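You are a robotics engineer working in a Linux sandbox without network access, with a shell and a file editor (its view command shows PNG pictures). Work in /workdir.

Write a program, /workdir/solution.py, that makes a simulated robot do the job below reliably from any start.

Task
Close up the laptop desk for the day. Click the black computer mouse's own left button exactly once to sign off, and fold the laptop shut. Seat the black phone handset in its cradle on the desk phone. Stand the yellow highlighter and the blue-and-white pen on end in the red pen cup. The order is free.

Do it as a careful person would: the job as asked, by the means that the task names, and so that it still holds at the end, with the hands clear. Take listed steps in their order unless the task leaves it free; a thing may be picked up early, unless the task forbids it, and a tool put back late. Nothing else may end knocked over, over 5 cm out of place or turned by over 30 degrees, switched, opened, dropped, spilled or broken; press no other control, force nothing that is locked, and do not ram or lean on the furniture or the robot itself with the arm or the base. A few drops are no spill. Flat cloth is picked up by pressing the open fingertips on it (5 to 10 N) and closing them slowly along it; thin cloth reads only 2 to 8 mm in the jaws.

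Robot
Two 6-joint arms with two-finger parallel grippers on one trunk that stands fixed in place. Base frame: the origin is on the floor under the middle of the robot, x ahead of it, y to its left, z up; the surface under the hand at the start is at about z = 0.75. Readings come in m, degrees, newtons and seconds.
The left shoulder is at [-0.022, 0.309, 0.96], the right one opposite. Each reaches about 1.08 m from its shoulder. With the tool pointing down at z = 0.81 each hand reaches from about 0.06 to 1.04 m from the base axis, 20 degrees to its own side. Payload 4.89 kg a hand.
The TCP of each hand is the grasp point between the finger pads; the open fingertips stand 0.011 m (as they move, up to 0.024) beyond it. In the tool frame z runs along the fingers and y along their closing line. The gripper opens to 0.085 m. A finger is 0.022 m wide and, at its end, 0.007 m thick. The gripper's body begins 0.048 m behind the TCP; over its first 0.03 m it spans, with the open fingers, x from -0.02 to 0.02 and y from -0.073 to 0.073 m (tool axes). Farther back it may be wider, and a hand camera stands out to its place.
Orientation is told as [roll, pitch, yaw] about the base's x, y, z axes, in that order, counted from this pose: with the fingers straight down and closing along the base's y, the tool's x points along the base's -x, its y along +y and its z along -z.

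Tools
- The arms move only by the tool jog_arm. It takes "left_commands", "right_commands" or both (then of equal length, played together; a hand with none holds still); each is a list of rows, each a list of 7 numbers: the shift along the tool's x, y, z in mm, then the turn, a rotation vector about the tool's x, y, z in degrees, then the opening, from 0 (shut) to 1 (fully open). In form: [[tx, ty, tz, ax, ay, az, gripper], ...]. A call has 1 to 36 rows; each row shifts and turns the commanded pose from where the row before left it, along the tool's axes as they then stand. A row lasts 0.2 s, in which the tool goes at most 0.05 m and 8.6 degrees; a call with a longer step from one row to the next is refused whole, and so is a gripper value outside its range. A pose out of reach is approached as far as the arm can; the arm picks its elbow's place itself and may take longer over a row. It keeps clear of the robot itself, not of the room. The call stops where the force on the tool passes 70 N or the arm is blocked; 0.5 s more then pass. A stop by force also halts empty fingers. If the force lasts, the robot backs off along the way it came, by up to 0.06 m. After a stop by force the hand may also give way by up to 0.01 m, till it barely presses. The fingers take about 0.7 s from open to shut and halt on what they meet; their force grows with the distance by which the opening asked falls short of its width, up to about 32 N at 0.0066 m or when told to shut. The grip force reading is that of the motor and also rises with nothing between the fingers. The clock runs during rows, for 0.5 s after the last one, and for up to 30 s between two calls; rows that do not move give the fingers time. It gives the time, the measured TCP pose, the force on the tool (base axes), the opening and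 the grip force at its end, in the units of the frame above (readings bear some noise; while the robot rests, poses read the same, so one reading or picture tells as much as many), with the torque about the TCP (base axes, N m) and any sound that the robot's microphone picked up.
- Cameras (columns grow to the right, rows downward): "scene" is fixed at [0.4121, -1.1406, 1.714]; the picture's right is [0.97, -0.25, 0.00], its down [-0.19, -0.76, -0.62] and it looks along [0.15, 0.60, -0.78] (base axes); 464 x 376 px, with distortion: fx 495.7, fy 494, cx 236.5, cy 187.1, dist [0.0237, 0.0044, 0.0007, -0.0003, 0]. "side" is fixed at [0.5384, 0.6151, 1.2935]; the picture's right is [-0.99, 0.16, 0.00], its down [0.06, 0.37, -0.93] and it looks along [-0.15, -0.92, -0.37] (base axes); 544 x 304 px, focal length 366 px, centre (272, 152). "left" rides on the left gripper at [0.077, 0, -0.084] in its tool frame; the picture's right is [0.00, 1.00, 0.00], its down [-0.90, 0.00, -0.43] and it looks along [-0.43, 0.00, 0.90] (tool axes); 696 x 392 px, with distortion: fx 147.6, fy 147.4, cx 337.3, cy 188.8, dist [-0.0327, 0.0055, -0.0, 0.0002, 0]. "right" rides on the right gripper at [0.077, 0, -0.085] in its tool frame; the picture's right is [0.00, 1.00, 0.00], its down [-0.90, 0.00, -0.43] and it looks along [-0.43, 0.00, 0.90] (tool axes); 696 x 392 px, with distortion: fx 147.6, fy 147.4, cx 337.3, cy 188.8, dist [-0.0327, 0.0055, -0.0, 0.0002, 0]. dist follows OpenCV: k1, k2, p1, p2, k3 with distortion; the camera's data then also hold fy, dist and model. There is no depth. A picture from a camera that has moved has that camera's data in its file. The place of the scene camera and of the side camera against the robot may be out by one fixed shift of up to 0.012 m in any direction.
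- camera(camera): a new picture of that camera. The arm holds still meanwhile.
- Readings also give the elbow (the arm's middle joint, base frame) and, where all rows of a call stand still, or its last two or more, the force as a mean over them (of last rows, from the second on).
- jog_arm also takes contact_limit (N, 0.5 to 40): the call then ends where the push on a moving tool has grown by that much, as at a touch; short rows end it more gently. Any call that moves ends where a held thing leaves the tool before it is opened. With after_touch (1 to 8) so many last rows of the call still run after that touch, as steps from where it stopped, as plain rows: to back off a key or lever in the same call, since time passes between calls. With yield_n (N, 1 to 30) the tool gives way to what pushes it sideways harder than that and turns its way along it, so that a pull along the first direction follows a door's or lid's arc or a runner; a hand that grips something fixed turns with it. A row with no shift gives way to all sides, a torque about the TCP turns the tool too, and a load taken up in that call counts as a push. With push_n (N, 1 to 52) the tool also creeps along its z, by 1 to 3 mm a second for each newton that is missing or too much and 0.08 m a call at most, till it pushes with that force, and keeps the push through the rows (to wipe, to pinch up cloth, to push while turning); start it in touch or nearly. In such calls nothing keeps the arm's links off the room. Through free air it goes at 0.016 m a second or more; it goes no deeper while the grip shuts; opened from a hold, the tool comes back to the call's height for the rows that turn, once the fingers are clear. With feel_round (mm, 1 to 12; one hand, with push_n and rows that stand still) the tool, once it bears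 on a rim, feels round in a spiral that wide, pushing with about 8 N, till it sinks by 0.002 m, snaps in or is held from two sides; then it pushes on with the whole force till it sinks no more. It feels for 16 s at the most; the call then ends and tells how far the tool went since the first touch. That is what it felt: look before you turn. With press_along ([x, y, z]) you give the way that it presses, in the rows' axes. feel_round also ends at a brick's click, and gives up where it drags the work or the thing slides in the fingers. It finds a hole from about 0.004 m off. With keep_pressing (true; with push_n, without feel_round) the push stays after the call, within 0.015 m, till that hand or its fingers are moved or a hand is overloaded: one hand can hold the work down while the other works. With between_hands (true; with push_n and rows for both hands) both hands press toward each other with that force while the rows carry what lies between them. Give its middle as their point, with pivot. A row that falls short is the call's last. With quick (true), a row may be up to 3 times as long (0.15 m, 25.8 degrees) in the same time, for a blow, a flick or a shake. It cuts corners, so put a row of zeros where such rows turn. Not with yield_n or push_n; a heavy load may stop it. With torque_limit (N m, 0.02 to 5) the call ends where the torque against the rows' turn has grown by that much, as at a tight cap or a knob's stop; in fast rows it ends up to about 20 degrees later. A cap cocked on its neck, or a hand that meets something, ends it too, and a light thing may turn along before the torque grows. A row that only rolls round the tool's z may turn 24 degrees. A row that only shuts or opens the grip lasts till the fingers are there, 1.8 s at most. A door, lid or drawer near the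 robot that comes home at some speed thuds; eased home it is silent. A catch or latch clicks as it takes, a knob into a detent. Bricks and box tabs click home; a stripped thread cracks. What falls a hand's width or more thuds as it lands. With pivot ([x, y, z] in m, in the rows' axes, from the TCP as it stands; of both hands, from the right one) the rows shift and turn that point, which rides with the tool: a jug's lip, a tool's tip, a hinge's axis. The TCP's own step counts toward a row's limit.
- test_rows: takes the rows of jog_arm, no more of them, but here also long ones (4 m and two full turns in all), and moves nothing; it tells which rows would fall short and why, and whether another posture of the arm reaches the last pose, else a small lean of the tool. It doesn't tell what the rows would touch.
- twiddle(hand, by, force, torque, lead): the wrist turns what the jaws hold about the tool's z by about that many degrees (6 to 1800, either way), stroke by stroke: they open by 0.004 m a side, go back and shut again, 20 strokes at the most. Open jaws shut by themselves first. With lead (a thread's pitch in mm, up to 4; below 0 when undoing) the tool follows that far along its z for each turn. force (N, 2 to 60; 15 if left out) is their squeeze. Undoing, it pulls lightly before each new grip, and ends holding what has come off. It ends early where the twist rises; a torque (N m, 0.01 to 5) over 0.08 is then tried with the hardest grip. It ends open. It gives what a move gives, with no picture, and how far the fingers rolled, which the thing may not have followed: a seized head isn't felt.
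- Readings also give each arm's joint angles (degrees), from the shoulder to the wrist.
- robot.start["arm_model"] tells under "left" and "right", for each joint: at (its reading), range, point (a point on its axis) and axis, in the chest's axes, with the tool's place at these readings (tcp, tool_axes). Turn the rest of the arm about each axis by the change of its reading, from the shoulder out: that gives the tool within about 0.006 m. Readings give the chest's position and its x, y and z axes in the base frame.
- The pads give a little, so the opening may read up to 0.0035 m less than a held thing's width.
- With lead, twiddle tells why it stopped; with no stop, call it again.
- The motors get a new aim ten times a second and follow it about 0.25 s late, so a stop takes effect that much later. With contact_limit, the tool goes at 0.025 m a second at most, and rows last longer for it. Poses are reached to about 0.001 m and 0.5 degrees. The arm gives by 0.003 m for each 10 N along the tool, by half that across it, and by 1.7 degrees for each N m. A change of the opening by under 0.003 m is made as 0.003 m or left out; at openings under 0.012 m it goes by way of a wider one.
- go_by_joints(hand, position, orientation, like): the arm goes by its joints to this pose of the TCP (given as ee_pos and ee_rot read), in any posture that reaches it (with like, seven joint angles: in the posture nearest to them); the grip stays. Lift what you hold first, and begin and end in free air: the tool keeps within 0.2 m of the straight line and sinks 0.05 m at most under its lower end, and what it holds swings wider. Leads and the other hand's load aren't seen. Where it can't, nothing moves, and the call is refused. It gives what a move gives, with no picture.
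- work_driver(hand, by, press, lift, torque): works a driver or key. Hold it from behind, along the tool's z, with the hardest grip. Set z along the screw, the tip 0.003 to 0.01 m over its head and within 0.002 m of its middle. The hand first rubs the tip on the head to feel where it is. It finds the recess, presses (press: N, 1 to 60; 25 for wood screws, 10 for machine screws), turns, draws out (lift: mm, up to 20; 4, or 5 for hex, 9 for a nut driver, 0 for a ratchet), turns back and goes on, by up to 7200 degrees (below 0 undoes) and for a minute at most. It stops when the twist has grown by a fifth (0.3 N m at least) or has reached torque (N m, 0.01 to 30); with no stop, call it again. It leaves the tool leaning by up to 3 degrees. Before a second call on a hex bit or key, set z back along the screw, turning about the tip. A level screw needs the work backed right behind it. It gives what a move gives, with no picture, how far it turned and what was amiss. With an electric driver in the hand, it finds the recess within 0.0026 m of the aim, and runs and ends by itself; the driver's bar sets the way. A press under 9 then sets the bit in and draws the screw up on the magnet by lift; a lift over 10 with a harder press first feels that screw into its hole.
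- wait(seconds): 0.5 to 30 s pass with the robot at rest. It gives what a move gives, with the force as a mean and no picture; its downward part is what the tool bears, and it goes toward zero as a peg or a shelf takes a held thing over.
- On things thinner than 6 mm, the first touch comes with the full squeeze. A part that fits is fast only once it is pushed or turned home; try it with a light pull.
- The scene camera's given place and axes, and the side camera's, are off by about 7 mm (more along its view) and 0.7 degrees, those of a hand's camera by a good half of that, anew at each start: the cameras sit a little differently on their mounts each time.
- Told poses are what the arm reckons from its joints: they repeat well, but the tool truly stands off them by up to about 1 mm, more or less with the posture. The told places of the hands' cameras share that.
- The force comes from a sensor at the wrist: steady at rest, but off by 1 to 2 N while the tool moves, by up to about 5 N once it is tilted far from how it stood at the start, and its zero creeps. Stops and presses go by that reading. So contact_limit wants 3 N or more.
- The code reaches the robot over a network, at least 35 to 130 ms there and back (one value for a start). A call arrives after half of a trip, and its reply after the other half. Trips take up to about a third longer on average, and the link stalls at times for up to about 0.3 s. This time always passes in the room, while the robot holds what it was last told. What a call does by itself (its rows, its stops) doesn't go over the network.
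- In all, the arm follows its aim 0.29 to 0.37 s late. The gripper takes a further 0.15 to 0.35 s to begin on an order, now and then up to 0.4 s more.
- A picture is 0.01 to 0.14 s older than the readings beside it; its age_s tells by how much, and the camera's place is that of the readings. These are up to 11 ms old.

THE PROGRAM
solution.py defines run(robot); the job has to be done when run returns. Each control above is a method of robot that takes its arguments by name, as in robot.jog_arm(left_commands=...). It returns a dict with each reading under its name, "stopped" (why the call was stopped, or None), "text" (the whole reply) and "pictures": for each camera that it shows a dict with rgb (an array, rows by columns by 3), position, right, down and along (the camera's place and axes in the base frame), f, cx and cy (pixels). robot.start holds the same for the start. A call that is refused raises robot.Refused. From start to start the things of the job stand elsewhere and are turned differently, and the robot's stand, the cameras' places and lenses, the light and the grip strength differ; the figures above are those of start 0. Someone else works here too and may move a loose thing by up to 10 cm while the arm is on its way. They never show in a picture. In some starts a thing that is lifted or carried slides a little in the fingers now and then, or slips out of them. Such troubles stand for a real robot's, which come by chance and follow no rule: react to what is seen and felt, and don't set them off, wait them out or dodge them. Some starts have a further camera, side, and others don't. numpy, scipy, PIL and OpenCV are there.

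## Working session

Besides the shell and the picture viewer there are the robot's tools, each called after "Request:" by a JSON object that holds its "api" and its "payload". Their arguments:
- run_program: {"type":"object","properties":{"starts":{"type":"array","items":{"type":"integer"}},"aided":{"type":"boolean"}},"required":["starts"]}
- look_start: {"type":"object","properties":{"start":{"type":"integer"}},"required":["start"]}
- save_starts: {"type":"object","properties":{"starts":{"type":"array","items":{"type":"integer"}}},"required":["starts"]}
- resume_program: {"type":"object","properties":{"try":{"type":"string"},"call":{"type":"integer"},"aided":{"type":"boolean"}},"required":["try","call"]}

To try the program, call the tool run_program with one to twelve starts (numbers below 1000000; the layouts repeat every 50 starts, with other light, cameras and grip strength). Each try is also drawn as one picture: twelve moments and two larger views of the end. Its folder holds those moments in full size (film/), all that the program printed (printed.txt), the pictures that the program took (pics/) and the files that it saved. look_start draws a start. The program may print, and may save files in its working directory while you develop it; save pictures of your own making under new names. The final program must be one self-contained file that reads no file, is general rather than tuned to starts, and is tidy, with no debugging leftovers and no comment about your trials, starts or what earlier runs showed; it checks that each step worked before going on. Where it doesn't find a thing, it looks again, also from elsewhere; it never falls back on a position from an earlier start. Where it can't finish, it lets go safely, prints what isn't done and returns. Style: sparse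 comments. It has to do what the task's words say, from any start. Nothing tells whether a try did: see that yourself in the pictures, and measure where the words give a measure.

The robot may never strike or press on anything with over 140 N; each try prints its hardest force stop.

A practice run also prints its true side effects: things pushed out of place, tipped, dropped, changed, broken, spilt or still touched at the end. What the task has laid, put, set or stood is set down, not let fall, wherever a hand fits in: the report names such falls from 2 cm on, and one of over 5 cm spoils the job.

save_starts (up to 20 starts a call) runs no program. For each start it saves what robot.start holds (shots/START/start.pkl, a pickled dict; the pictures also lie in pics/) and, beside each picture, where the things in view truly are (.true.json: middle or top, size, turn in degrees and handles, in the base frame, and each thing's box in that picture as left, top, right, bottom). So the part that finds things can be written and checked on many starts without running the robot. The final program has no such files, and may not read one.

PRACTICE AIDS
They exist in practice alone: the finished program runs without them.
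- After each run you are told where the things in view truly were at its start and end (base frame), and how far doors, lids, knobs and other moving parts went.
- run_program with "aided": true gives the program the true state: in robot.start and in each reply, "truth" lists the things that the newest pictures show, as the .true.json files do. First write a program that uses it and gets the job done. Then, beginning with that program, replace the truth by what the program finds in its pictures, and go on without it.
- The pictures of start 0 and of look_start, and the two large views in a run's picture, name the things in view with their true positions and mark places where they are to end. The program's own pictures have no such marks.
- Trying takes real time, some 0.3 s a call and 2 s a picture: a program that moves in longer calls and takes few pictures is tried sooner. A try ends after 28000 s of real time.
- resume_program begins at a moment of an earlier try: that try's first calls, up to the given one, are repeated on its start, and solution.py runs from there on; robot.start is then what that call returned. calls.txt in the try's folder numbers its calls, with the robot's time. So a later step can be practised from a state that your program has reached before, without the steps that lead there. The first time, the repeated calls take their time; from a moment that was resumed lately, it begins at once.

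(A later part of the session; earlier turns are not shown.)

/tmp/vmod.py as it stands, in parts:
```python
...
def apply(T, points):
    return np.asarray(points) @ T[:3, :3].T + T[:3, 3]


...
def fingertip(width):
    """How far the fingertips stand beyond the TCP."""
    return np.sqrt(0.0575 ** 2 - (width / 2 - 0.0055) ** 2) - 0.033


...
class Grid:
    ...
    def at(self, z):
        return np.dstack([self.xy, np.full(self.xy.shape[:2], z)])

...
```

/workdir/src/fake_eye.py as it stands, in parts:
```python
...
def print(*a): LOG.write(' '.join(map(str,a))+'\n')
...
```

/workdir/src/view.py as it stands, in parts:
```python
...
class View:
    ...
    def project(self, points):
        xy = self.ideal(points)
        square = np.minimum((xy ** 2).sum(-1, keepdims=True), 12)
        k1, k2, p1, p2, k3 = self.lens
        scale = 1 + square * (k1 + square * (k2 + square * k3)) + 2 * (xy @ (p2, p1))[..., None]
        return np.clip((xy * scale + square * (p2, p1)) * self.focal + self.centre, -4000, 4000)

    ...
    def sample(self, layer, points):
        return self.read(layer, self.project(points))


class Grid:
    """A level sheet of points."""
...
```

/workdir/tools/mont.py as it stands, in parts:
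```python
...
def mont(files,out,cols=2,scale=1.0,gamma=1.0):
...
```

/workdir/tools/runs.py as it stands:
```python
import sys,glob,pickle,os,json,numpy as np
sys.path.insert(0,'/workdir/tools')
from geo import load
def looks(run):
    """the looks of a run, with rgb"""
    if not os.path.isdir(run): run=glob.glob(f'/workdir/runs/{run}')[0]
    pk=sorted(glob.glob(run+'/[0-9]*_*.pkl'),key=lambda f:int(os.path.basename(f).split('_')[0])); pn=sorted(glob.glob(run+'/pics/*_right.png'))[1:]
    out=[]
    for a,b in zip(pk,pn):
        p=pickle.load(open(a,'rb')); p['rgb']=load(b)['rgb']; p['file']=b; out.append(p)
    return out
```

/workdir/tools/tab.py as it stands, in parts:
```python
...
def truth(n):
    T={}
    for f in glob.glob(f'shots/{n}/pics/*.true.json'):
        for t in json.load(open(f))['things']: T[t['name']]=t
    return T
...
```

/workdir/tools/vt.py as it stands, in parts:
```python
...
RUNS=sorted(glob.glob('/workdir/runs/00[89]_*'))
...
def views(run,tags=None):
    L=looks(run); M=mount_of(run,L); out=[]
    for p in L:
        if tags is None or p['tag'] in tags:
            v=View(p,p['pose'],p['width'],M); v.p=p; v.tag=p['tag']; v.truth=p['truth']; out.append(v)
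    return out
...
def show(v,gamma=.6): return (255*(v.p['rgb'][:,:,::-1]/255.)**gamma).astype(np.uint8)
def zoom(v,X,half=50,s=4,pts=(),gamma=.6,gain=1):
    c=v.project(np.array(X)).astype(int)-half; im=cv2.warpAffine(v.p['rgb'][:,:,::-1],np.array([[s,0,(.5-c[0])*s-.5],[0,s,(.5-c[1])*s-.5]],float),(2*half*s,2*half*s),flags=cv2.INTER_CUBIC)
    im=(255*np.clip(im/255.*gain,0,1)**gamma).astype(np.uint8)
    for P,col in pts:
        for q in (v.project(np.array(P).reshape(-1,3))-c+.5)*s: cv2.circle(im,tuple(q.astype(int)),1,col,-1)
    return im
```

```bash
cd /workdir && cat > /tmp/a.py <<'E'
import sys; sys.path.insert(0,'/workdir/tools')
from vt import *
V=views(RUNS[4])
print(RUNS[4],[v.tag for v in V])
mont([show(v) for v in V if v.tag=='survey'],'v/a.png',2,1.2)
print({k:{a:b for a,b in t.items() if a not in('name','box')} for k,t in V[6].truth.items()})
E
python3 /tmp/a.py
```

```text
/workdir/runs/009_start12 ['survey', 'survey', 'survey', 'survey', 'survey', 'survey', 'mouse', 'mouse', 'mouse', 'mouse hover', 'laptop shut', 'phone', 'handset', 'handset', 'handset hover', 'handset open', 'handset shut', 'handset lifted', 'cradle before', 'cradle over', 'cradle in', 'cradle after', 'cup', 'highlighter', 'highlighter hover', 'highlighter open', 'highlighter shut', 'highlighter lifted', 'cup over', 'cup in', 'cup after', 'cup', 'pen', 'pen hover', 'pen open', 'pen shut', 'pen lifted', 'cup over', 'cup in', 'cup after', 'cup end']
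{'computer mouse left key': {'centre': [0.457, -0.578, 0.784], 'handles': [[0.457, -0.577, 0.786]], 'moves': 'slides', 'axis': [-0.24, -0.14, -0.96], 'now': -0.0, 'shut_open': [0.0, 0.002]}, 'phone handset': {'centre': [0.577, -0.748, 0.825], 'size': [0.046, 0.026, 0.15], 'yaw': -171.0, 'tilt': 0, 'foot_top_z': [0.75, 0.9]}, 'phone cradle': {'top': [0.889, -0.854, 0.762], 'size': [0.052, 0.032], 'yaw': -140.0}, 'laptop lid': {'centre': [0.916, -0.56, 0.879], 'handles': [[0.889, -0.575, 0.983]], 'moves': 'turns', 'axis': [0.0, 1.0, 0.0], 'pivot': [0.943, -0.575, 0.774], 'now': 75.0, 'shut_open': [0.0, 125.0]}, 'highlighter': {'centre': [0.413, -0.369, 0.758], 'size': [0.016, 0.024, 0.073], 'yaw': 178.0, 'tilt': 90, 'foot_top_z': [0.75, 0.766]}, 'pen cup': {'centre': [0.408, -0.223, 0.803], 'size': [0.086, 0.084, 0.105], 'yaw': 4.0, 'tilt': 0, 'foot_top_z': [0.75, 0.855]}, 'pen': {'centre': [0.41, -0.06, 0.755], 'size': [0.01, 0.009, 0.14], 'yaw': 180.0, 'tilt': 90, 'foot_top_z': [0.75, 0.759]}, 'keyboard alt key': {'centre': [0.536, -0.044, 0.767], 'handles': [[0.536, -0.044, 0.771]], 'moves': 'slides', 'axis': [0.04, 0.01, -1.0], 'now': -0.0, 'shut_open': [0.0, 0.003]}, 'keyboard ctrl key': {'centre': [0.526, -0.012, 0.767], 'handles': [[0.526, -0.012, 0.771]], 'moves': 'slides', 'axis': [0.04, 0.01, -1.0], 'now': -0.0, 'shut_open': [0.0, 0.003]}, 'keyboard z key': {'centre': [0.555, -0.037, 0.768], 'handles': [[0.555, -0.037, 0.772]], 'moves': 'slides', 'axis': [0.04, 0.01, -1.0], 'now': -0.0, 'shut_open': [0.0, 0.003]}, 'keyboard shift key': {'centre': [0.547, -0.008, 0.768], 'handles': [[0.546, -0.008, 0.772]], 'moves': 'slides', 'axis': [0.04, 0.01, -1.0], 'now': -0.0, 'shut_open': [0.0, 0.003]}, 'keyboard x key': {'centre': [0.561, -0.055, 0.768], 'handles': [[0.561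, -0.055, 0.772]], 'moves': 'slides', 'axis': [0.04, 0.01, -1.0], 'now': -0.0, 'shut_open': [0.0, 0.003]}, 'keyboard c key': {'centre': [0.567, -0.073, 0.768], 'handles': [[0.566, -0.073, 0.772]], 'moves': 'slides', 'axis': [0.04, 0.01, -1.0], 'now': -0.0, 'shut_open': [0.0, 0.003]}, 'keyboard a key': {'centre': [0.573, -0.024, 0.769], 'handles': [[0.573, -0.024, 0.773]], 'moves': 'slides', 'axis': [0.04, 0.01, -1.0], 'now': -0.0, 'shut_open': [0.0, 0.003]}, 'keyboard caps key': {'centre': [0.565, 0.002, 0.769], 'handles': [[0.565, 0.002, 0.773]], 'moves': 'slides', 'axis': [0.04, 0.01, -1.0], 'now': -0.0, 'shut_open': [0.0, 0.003]}, 'keyboard s key': {'centre': [0.578, -0.042, 0.769], 'handles': [[0.578, -0.042, 0.773]], 'moves': 'slides', 'axis': [0.04, 0.01, -1.0], 'now': -0.0, 'shut_open': [0.0, 0.003]}, 'computer mouse right key': {'centre': [0.468, -0.597, 0.784], 'handles': [[0.468, -0.596, 0.786]], 'moves': 'slides', 'axis': [-0.24, -0.14, -0.96], 'now': -0.0, 'shut_open': [0.0, 0.002]}, 'computer mouse': {'centre': [0.44, -0.6, 0.771], 'size': [0.061, 0.106, 0.037], 'yaw': -60.0, 'tilt': 0, 'foot_top_z': [0.753, 0.79]}, 'mouse mat': {'centre': [0.435, -0.56, 0.751], 'size': [0.22, 0.18, 0.003], 'yaw': -80.0, 'tilt': 0, 'foot_top_z': [0.75, 0.753]}, 'laser copier power key': {'centre': [0.606, -0.825, 0.988], 'handles': [[0.605, -0.823, 0.991]], 'moves': 'slides', 'axis': [0.38, -0.47, -0.8], 'now': -0.0, 'shut_open': [0.0, 0.003]}, 'highlighter cap': {'centre': [0.383, -0.368, 0.758], 'size': [0.016, 0.024, 0.029], 'yaw': 178.0, 'tilt': 90, 'foot_top_z': [0.75, 0.766]}, 'keyboard pad plus key': {'centre': [0.64, -0.384, 0.767], 'handles': [[0.64, -0.384, 0.771]], 'moves': 'slides', 'axis': [0.04, 0.01, -1.0], 'now': -0.0, 'shut_open': [0.0, 0.003]}, 'keyboard pad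 point key': {'centre': [0.635, -0.366, 0.767], 'handles': [[0.634, -0.366, 0.771]], 'moves': 'slides', 'axis': [0.04, 0.01, -1.0], 'now': -0.0, 'shut_open': [0.0, 0.003]}, 'task lamp head': {'centre': [0.762, -0.675, 1.356], 'handles': [[0.737, -0.675, 1.351]], 'moves': 'turns', 'axis': [0.0, 1.0, 0.0], 'pivot': [0.871, -0.675, 1.38], 'now': -0.0, 'shut_open': [-30.0, 40.0]}, 'keyboard pad zero key': {'centre': [0.626, -0.339, 0.767], 'handles': [[0.626, -0.339, 0.771]], 'moves': 'slides', 'axis': [0.04, 0.01, -1.0], 'now': -0.0, 'shut_open': [0.0, 0.003]}, 'desk stapler arm': {'centre': [0.418, -0.84, 0.791], 'handles': [[0.373, -0.872, 0.807]], 'moves': 'turns', 'axis': [0.57, -0.82, 0.0], 'pivot': [0.475, -0.8, 0.784], 'now': -0.0, 'shut_open': [0.0, 8.0]}, 'keyboard pad minus key': {'centre': [0.66, -0.378, 0.768], 'handles': [[0.66, -0.378, 0.772]], 'moves': 'slides', 'axis': [0.04, 0.01, -1.0], 'now': -0.0, 'shut_open': [0.0, 0.003]}, 'keyboard pad three key': {'centre': [0.654, -0.36, 0.768], 'handles': [[0.654, -0.36, 0.772]], 'moves': 'slides', 'axis': [0.04, 0.01, -1.0], 'now': -0.0, 'shut_open': [0.0, 0.003]}, 'keyboard pad star key': {'centre': [0.679, -0.372, 0.769], 'handles': [[0.679, -0.372, 0.773]], 'moves': 'slides', 'axis': [0.04, 0.01, -1.0], 'now': -0.0, 'shut_open': [0.0, 0.003]}, 'keyboard pad two key': {'centre': [0.649, -0.342, 0.768], 'handles': [[0.649, -0.342, 0.772]], 'moves': 'slides', 'axis': [0.04, 0.01, -1.0], 'now': -0.0, 'shut_open': [0.0, 0.003]}, 'keyboard right ctrl key': {'centre': [0.593, -0.23, 0.767], 'handles': [[0.593, -0.23, 0.771]], 'moves': 'slides', 'axis': [0.04, 0.01, -1.0], 'now': -0.0, 'shut_open': [0.0, 0.003]}, 'keyboard left key': {'centre': [0.604, -0.267, 0.767], 'handles': [[0.604, -0.267, 0.771]], 'moves': 'slides',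 'axis': [0.04, 0.01, -1.0], 'now': -0.0, 'shut_open': [0.0, 0.003]}, 'keyboard right alt key': {'centre': [0.583, -0.198, 0.767], 'handles': [[0.583, -0.198, 0.771]], 'moves': 'slides', 'axis': [0.04, 0.01, -1.0], 'now': -0.0, 'shut_open': [0.0, 0.003]}, 'keyboard down key': {'centre': [0.61, -0.285, 0.767], 'handles': [[0.61, -0.285, 0.771]], 'moves': 'slides', 'axis': [0.04, 0.01, -1.0], 'now': -0.0, 'shut_open': [0.0, 0.003]}, 'keyboard right key': {'centre': [0.615, -0.303, 0.767], 'handles': [[0.615, -0.303, 0.771]], 'moves': 'slides', 'axis': [0.04, 0.01, -1.0], 'now': -0.0, 'shut_open': [0.0, 0.003]}, 'keyboard right shift key': {'centre': [0.613, -0.226, 0.768], 'handles': [[0.613, -0.226, 0.772]], 'moves': 'slides', 'axis': [0.04, 0.01, -1.0], 'now': -0.0, 'shut_open': [0.0, 0.003]}, 'keyboard slash key': {'centre': [0.605, -0.2, 0.768], 'handles': [[0.605, -0.2, 0.772]], 'moves': 'slides', 'axis': [0.04, 0.01, -1.0], 'now': -0.0, 'shut_open': [0.0, 0.003]}, 'keyboard point key': {'centre': [0.6, -0.182, 0.768], 'handles': [[0.6, -0.182, 0.772]], 'moves': 'slides', 'axis': [0.04, 0.01, -1.0], 'now': -0.0, 'shut_open': [0.0, 0.003]}, 'keyboard space key': {'centre': [0.56, -0.121, 0.767], 'handles': [[0.56, -0.121, 0.771]], 'moves': 'slides', 'axis': [0.04, 0.01, -1.0], 'now': -0.0, 'shut_open': [0.0, 0.003]}, 'keyboard v key': {'centre': [0.572, -0.091, 0.768], 'handles': [[0.572, -0.091, 0.772]], 'moves': 'slides', 'axis': [0.04, 0.01, -1.0], 'now': -0.0, 'shut_open': [0.0, 0.003]}, 'keyboard b key': {'centre': [0.578, -0.109, 0.768], 'handles': [[0.577, -0.109, 0.772]], 'moves': 'slides', 'axis': [0.04, 0.01, -1.0], 'now': -0.0, 'shut_open': [0.0, 0.003]}, 'keyboard n key': {'centre': [0.583, -0.128, 0.768], 'handles': [[0.583, -0.128, 0.772]], 'moves': 'slides',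 'axis': [0.04, 0.01, -1.0], 'now': -0.0, 'shut_open': [0.0, 0.003]}, 'keyboard up key': {'centre': [0.629, -0.279, 0.768], 'handles': [[0.629, -0.279, 0.772]], 'moves': 'slides', 'axis': [0.04, 0.01, -1.0], 'now': -0.0, 'shut_open': [0.0, 0.003]}, 'desk stapler': {'centre': [0.422, -0.837, 0.767], 'size': [0.036, 0.15, 0.034], 'yaw': -55.0, 'tilt': 0, 'foot_top_z': [0.75, 0.784]}, 'charging lead': {'centre': [0.372, -0.826, 0.752], 'corners': [[0.353, -0.953, 0.752], [0.453, -0.725, 0.752], [0.453, -0.725, 0.752], [0.353, -0.953, 0.752]], 'top_z': 0.752}, 'copier toner door': {'centre': [0.507, -0.918, 0.848], 'handles': [[0.496, -0.903, 0.868]], 'moves': 'turns', 'axis': [-0.78, -0.62, 0.0], 'pivot': [0.507, -0.917, 0.813], 'now': 0.0, 'shut_open': [0.0, 90.0]}}
```

View /workdir/v/a.png

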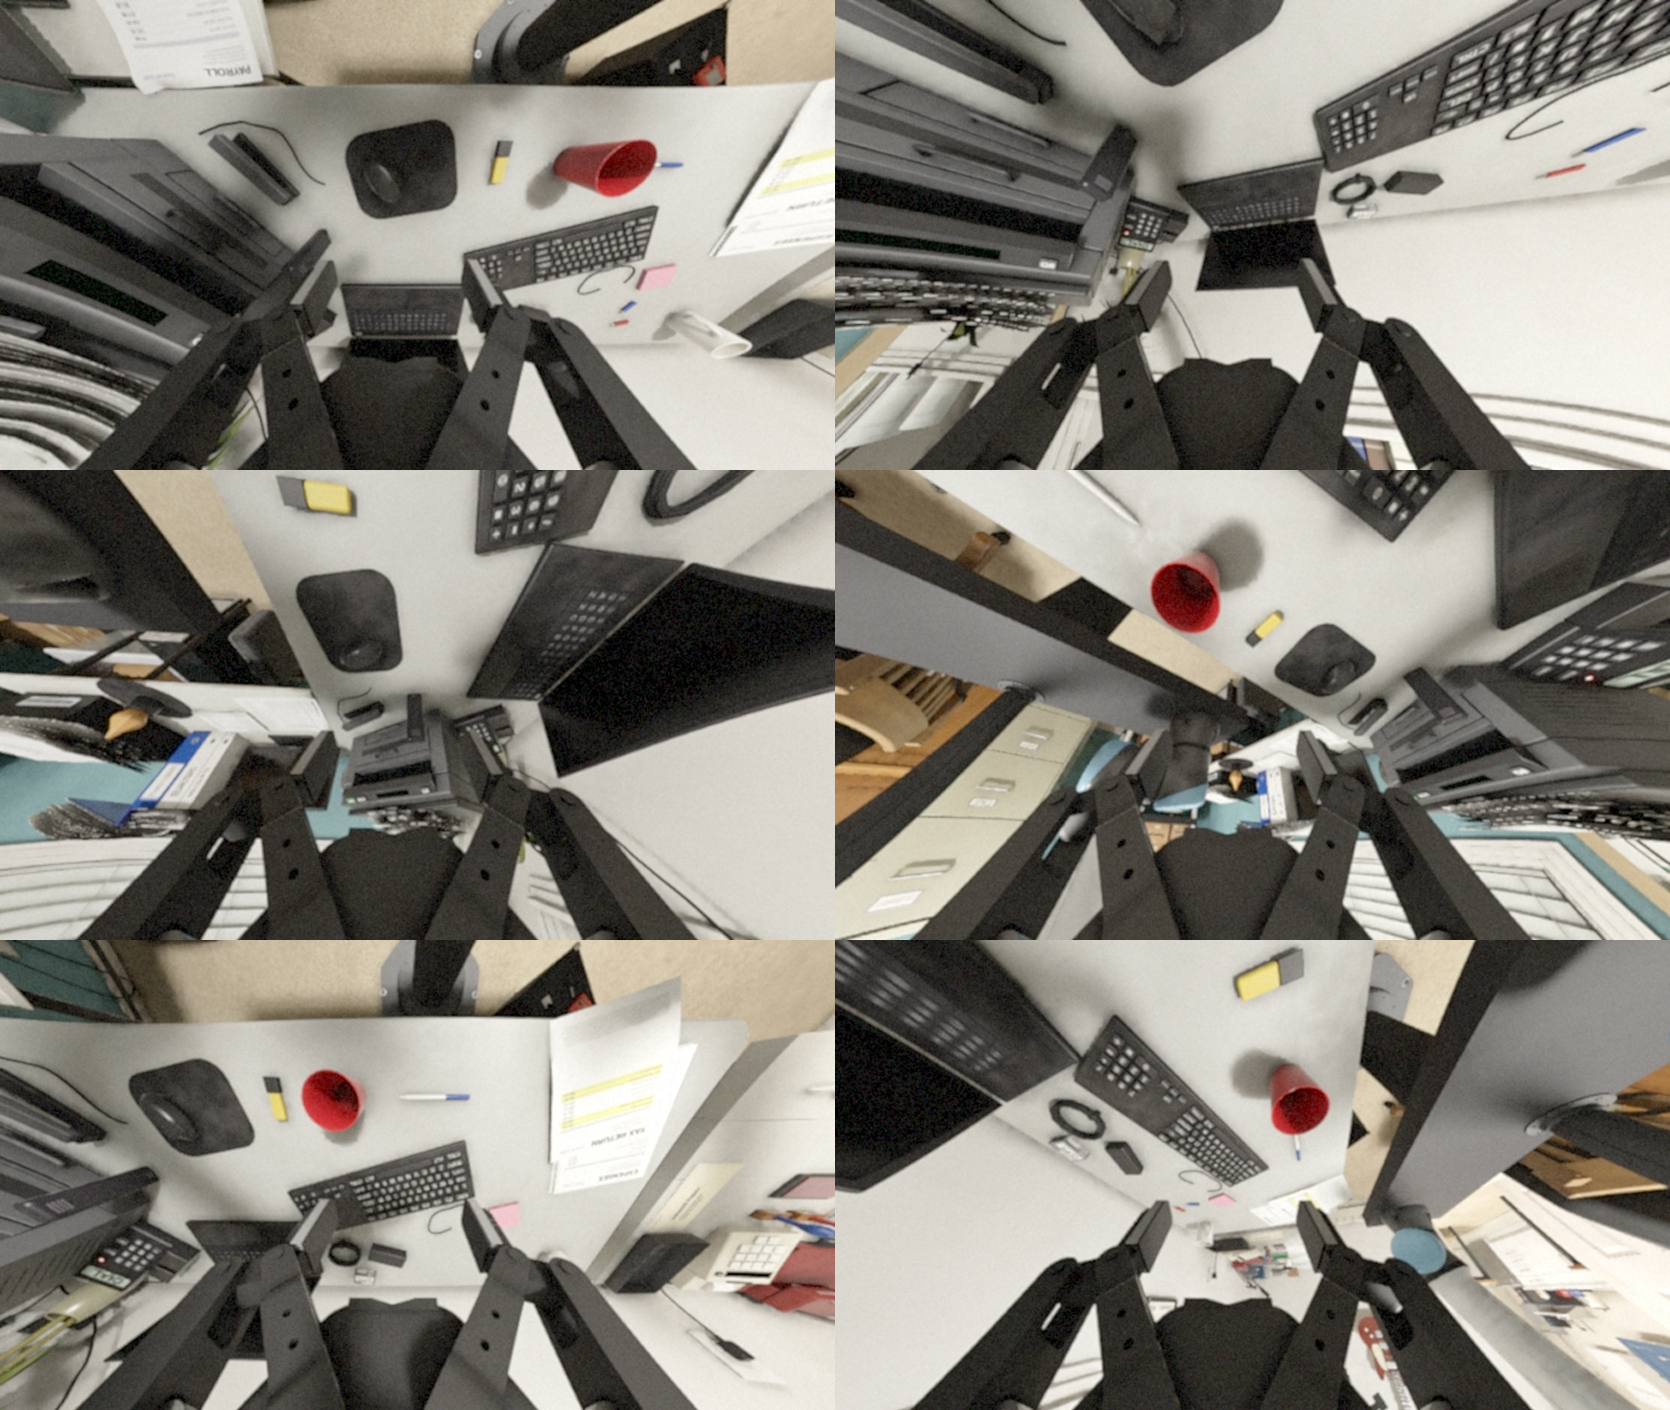

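```bash
cd /workdir && cat > /tmp/a.py <<'E'
import sys; sys.path.insert(0,'/workdir/tools')
from vt import *
V=views(RUNS[4])
mont([show(v) for v in V if v.tag in('mouse hover','laptop shut','phone','handset','handset hover','handset lifted','cradle before','cradle over','cradle after','highlighter hover','pen hover')],'v/a.png',3,.9)
E
python3 /tmp/a.py
```

```text
(no output)
```

View /workdir/v/a.png

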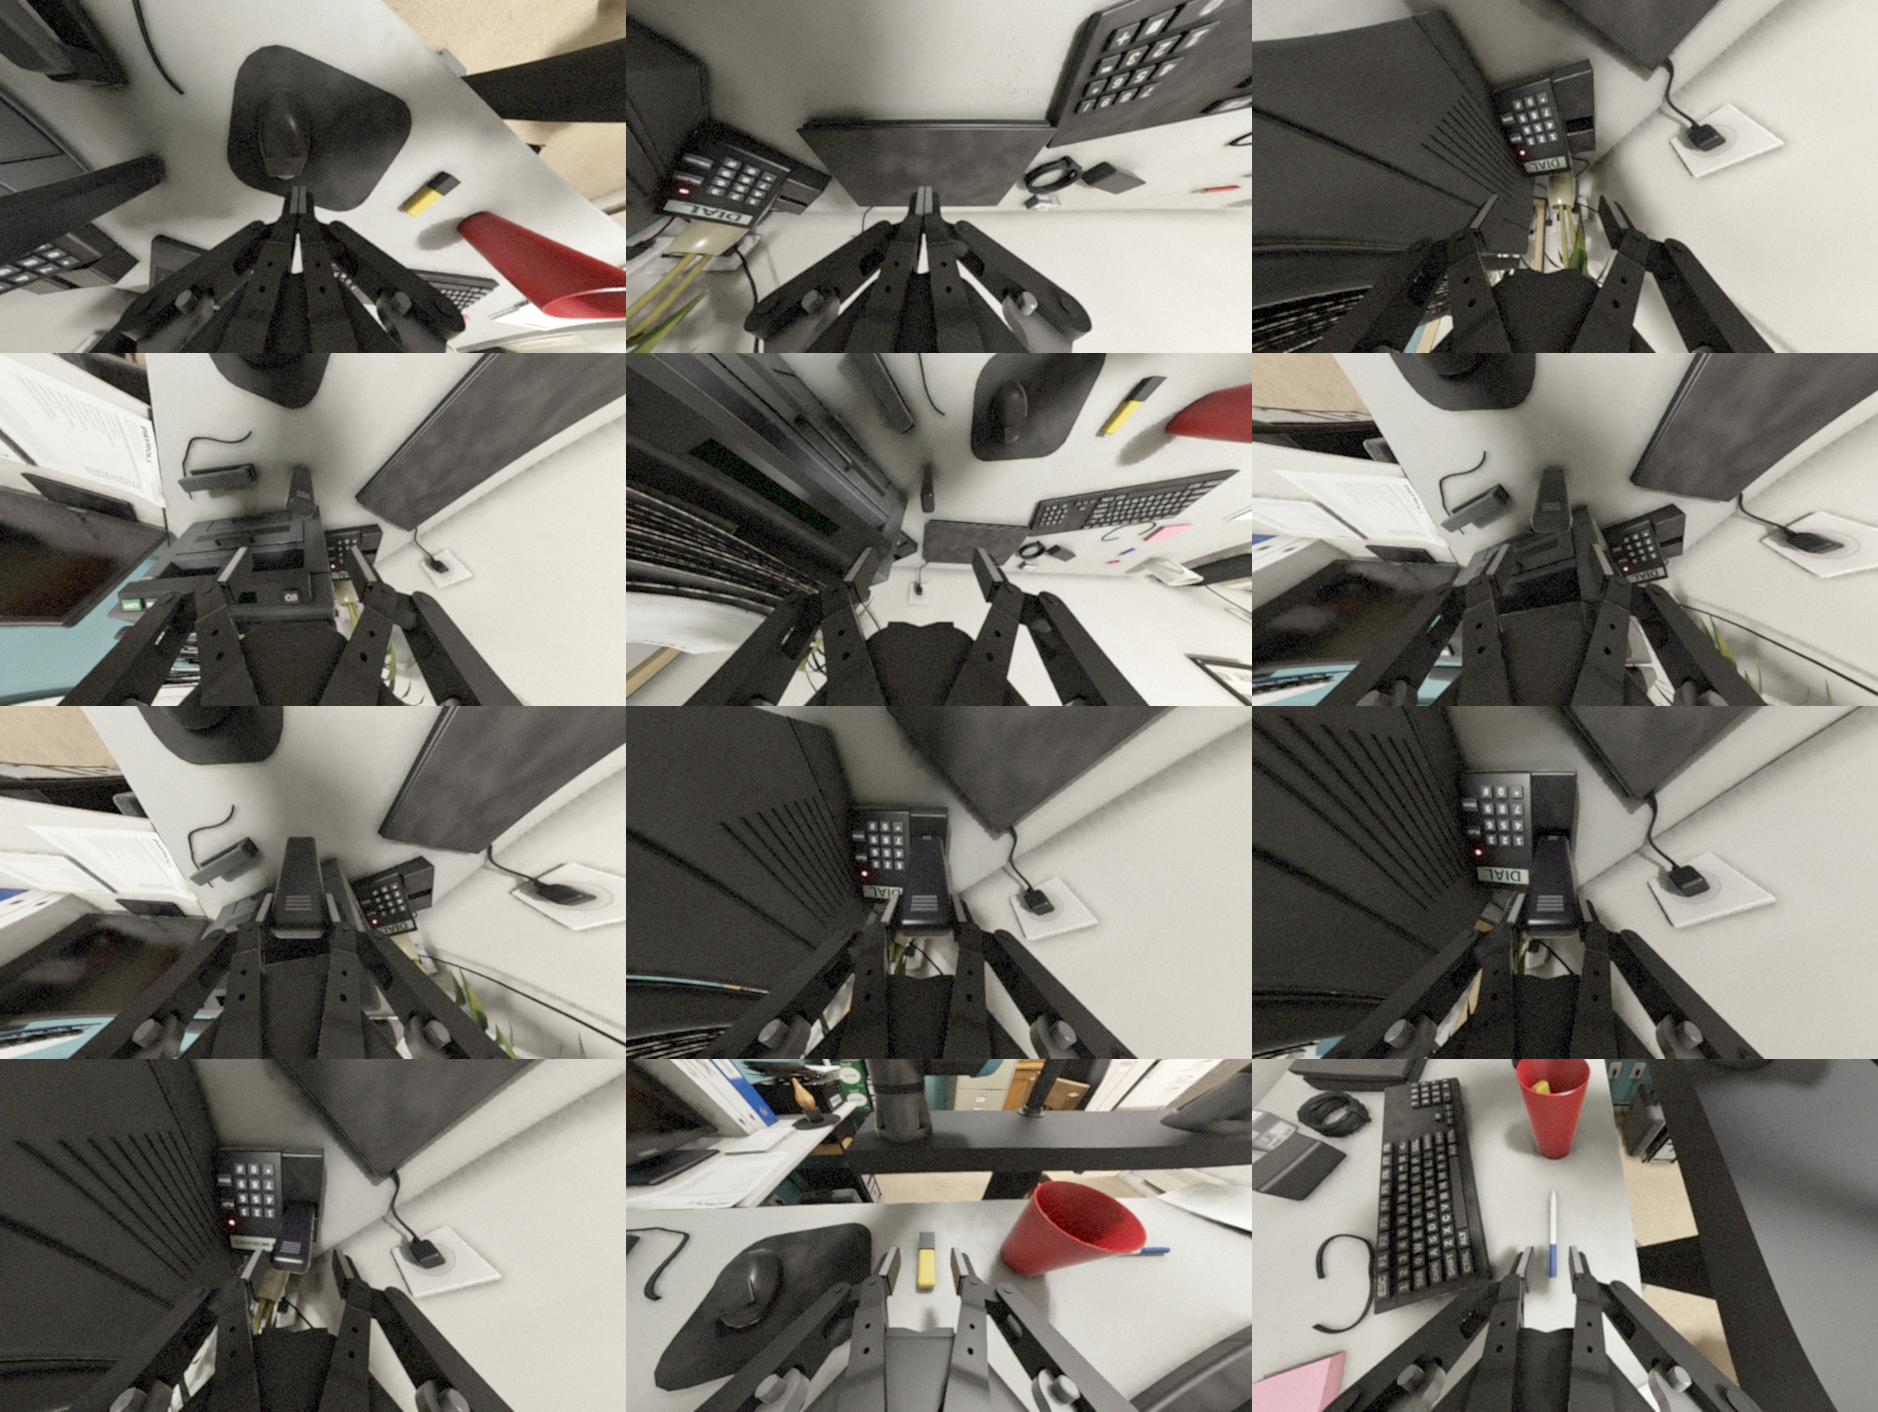

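```bash
cd /workdir && cat > /tmp/a.py <<'E'
import sys; sys.path.insert(0,'/workdir/tools')
from vt import *
warnings.simplefilter('ignore')
ims=[]
for run in RUNS[2:6]:
    V=views(run,('survey',))
    g=Grid((0.15,-1.05),(1.1,0.3),0.003)
    row=[]
    for z in (0.752,0.80,0.87):
        S=np.array([v.sample('light',g.at(z)) for v in V])
        m=np.nanmax(S,0)
        ims.append(cv2.cvtColor(np.uint8(np.clip(np.nan_to_num(m)*230,0,255)).T[::-1,::-1].copy(),cv2.COLOR_GRAY2BGR))
    S=np.array([v.sample('light',g.at(0.752)) for v in V])
    ims.append(cv2.cvtColor(np.uint8(np.clip(np.nan_to_num(np.nanmedian(S,0))*230,0,255)).T[::-1,::-1].copy(),cv2.COLOR_GRAY2BGR))
mont(ims,'v/a.png',4,1)
E
python3 /tmp/a.py
```

```text
(no output)
```

View /workdir/v/a.png

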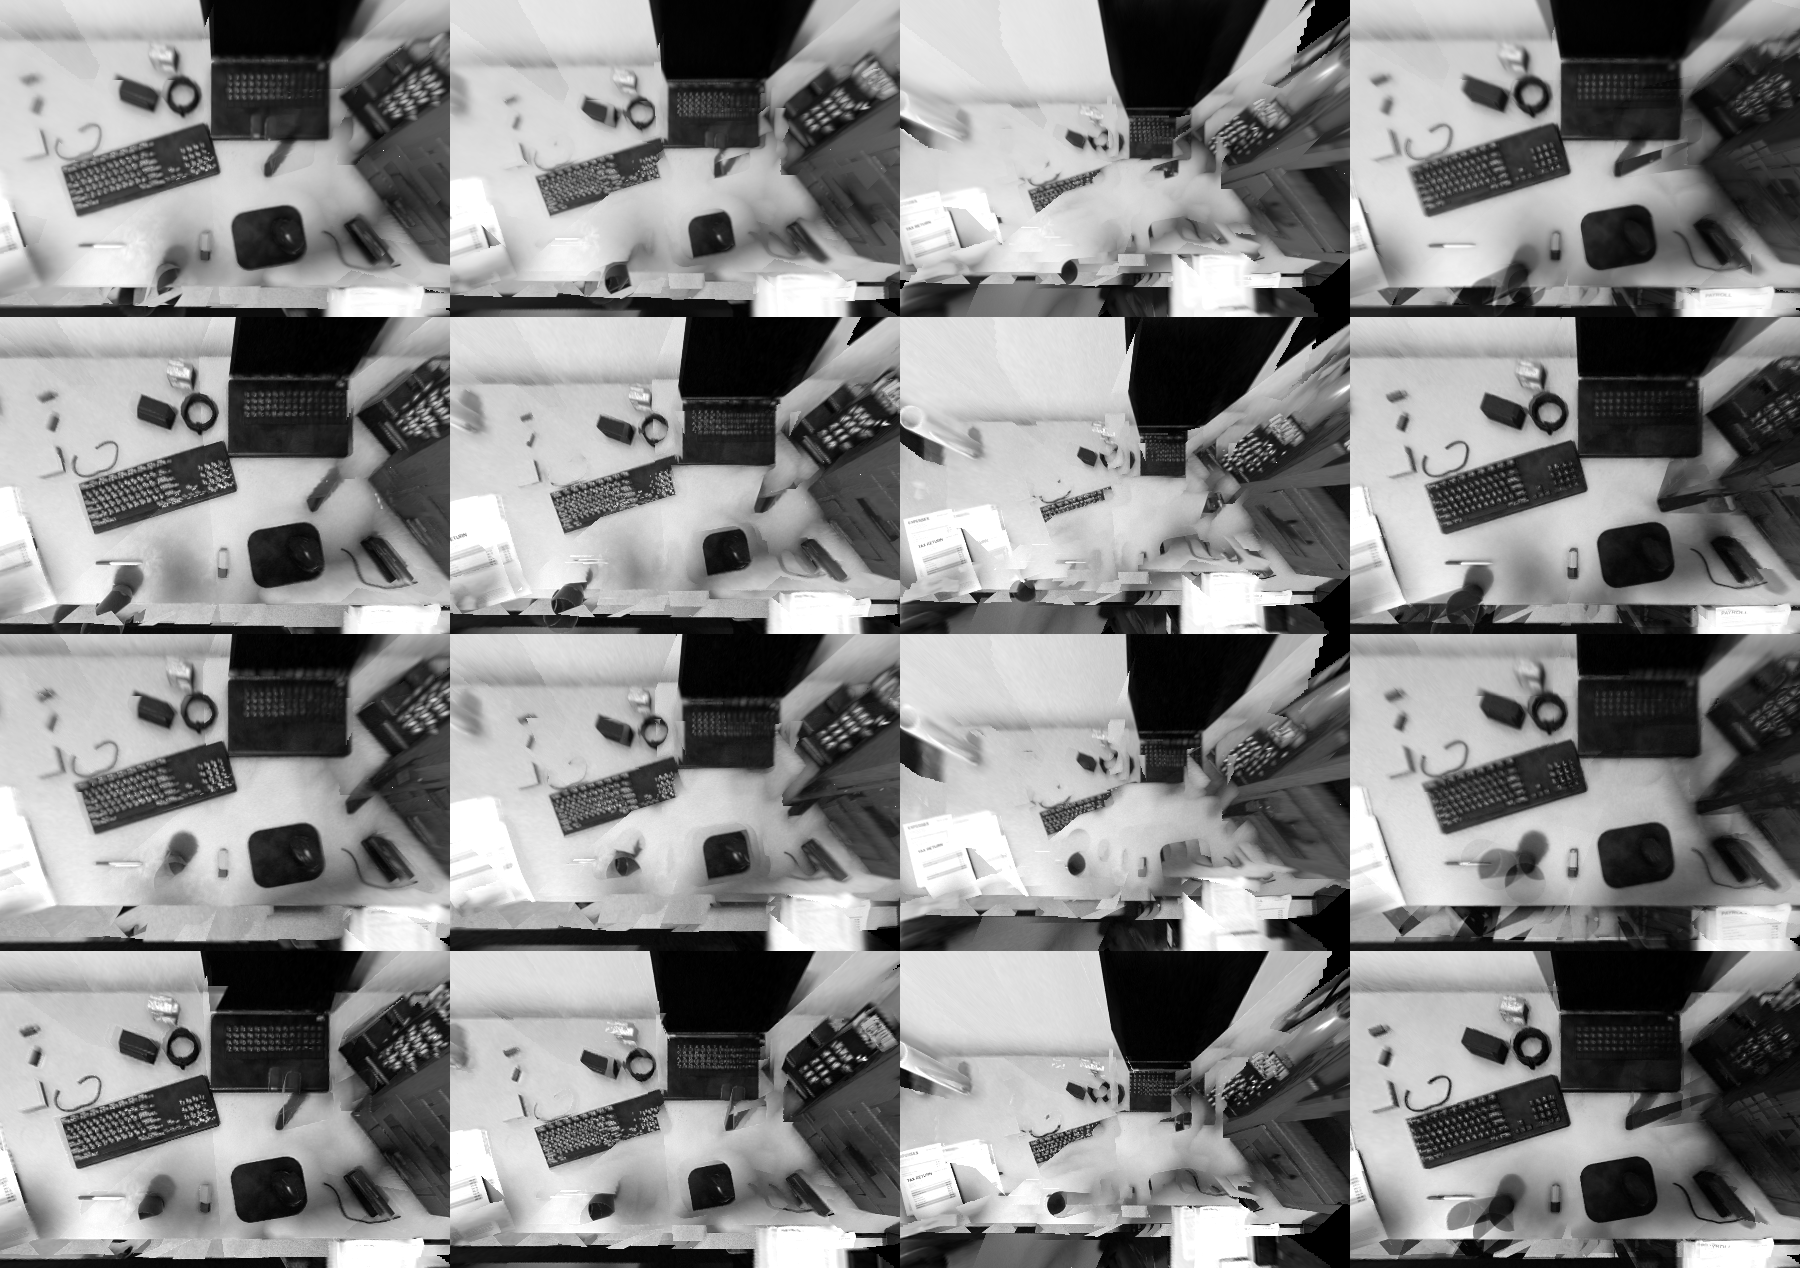

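```bash
cd /workdir && cat > /tmp/a.py <<'E'
import sys; sys.path.insert(0,'/workdir/tools')
from vt import *
warnings.simplefilter('ignore')
ims=[]
for run in RUNS[::2]:
    V=views(run,('survey','mouse','mouse hover'))
    c=np.array(V[-1].truth['computer mouse']['centre'])
    for v in [V[0]]+V[6:]: ims.append(zoom(v,c,56,2,gain=3,gamma=.8))
    g=Grid(c[:2]-.112,c[:2]+.112,0.001)
    for W in (V[:6],V[6:]):
        S=np.array([v.sample('light',g.at(0.762)) for v in W])
        ims.append(cv2.cvtColor(np.uint8(255*np.clip(np.nan_to_num(np.nanmean(S,0))*3,0,1)**.8).T[::-1,::-1].copy(),cv2.COLOR_GRAY2BGR))
mont(ims,'v/a.png',7,1.1)
E
python3 /tmp/a.py
```

```text
(no output)
```

View /workdir/v/a.png

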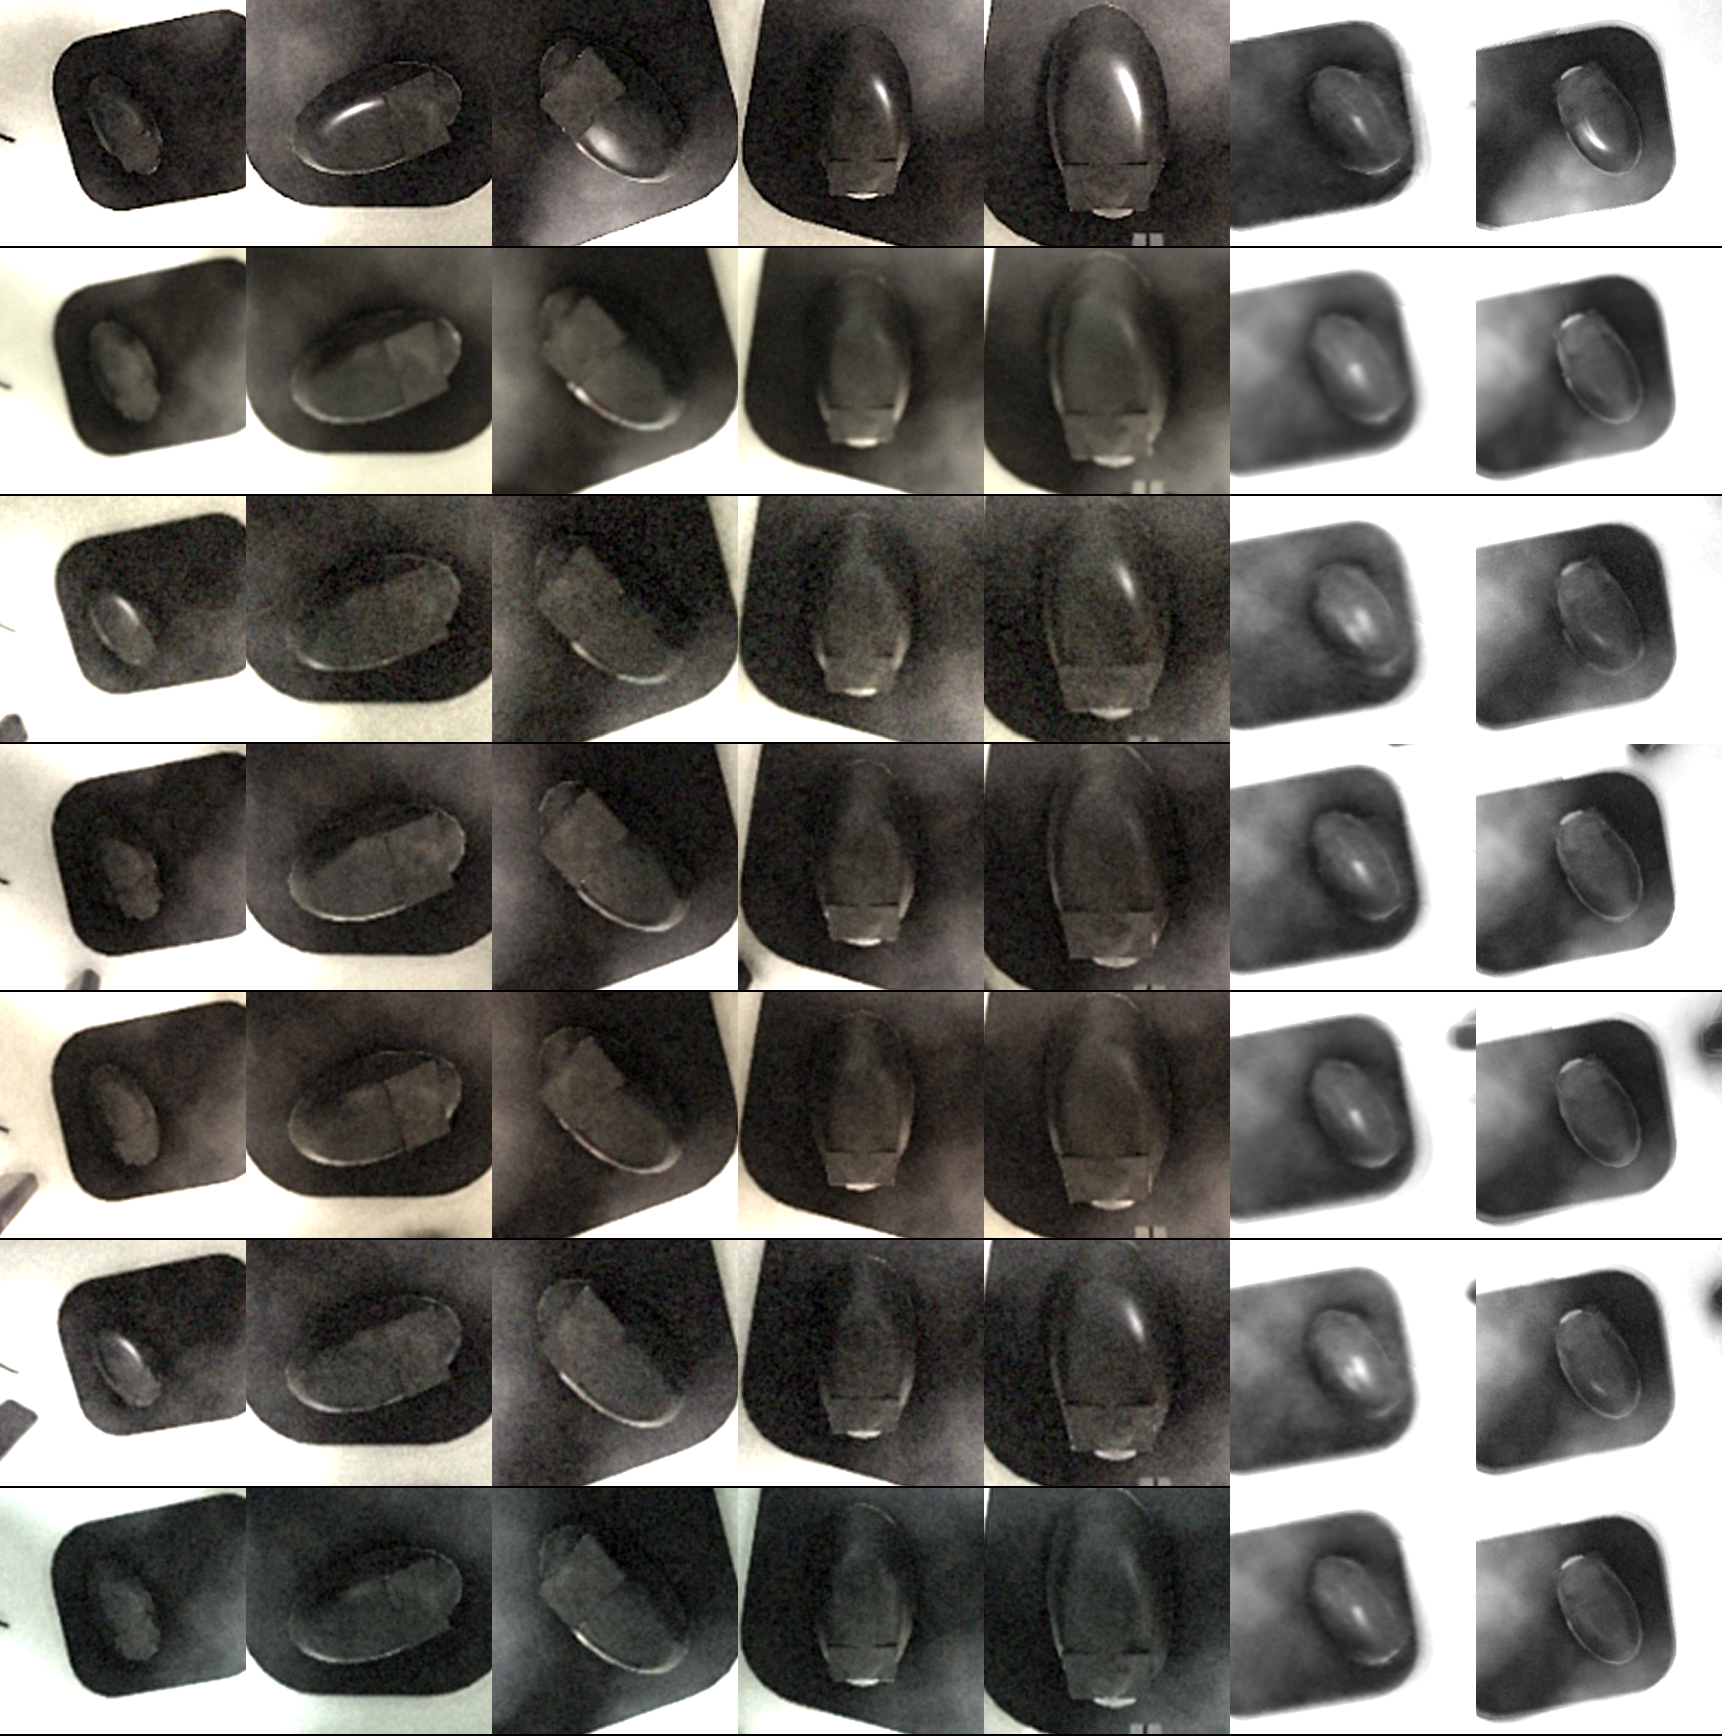

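```bash
cd /workdir && cat > /tmp/a.py <<'E'
import sys; sys.path.insert(0,'/workdir/tools')
from vt import *
def hand_parts(width):
    a, e = width / 2, fingertip(width)
    finger = [(0.011, a, e), (0.011, a + 0.008, e), (0.011, a + 0.008, e - 0.04), (0.011, a, e - 0.04)]
    outer = [(0.013, a + 0.002, e - 0.04), (0.013, a + 0.02, e - 0.043), (0.013, a + 0.033, e - 0.051), (0.013, 0.068, -0.085), (0.013, 0.05, -0.09)]
    inner = [(0.02, a + 0.001, e - 0.042), (0.02, a + 0.015, e - 0.042), (0.02, 0.006, -0.08), (0.02, 0.02, -0.085)]
    body = [(0.018, 0.02, -0.066), (0.018, -0.02, -0.066), (0.03, 0.03, -0.075), (0.038, 0.03, -0.1), (0.038, -0.03, -0.1)]
    return [np.multiply(part, (1, y, 1)) for part in [np.vstack([p, np.multiply(p, (-1, 1, 1))]) for p in (finger, outer, inner, body)] for y in (1, -1)]
ims=[]
for run,tags in((RUNS[4],('laptop shut','highlighter hover')),(RUNS[6],('pen lifted','handset lifted')),(RUNS[1],('highlighter','highlighter lifted'))):
    for v in views(run,tags):
        im=cv2.resize(show(v,.5),None,fx=2,fy=2)
        for k,part in enumerate(hand_parts(v.p['width'])):
            h=cv2.convexHull(np.int32(2*v.project(apply(v.tool,part))+.5)); cv2.polylines(im,[h],True,[(0,0,255),(0,255,0),(255,0,0),(0,255,255)][k//2],1)
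        ims.append(im[330:,200:1150])
mont(ims,'v/a.png',2,1)
E
python3 /tmp/a.py
```

```text
(no output)
```

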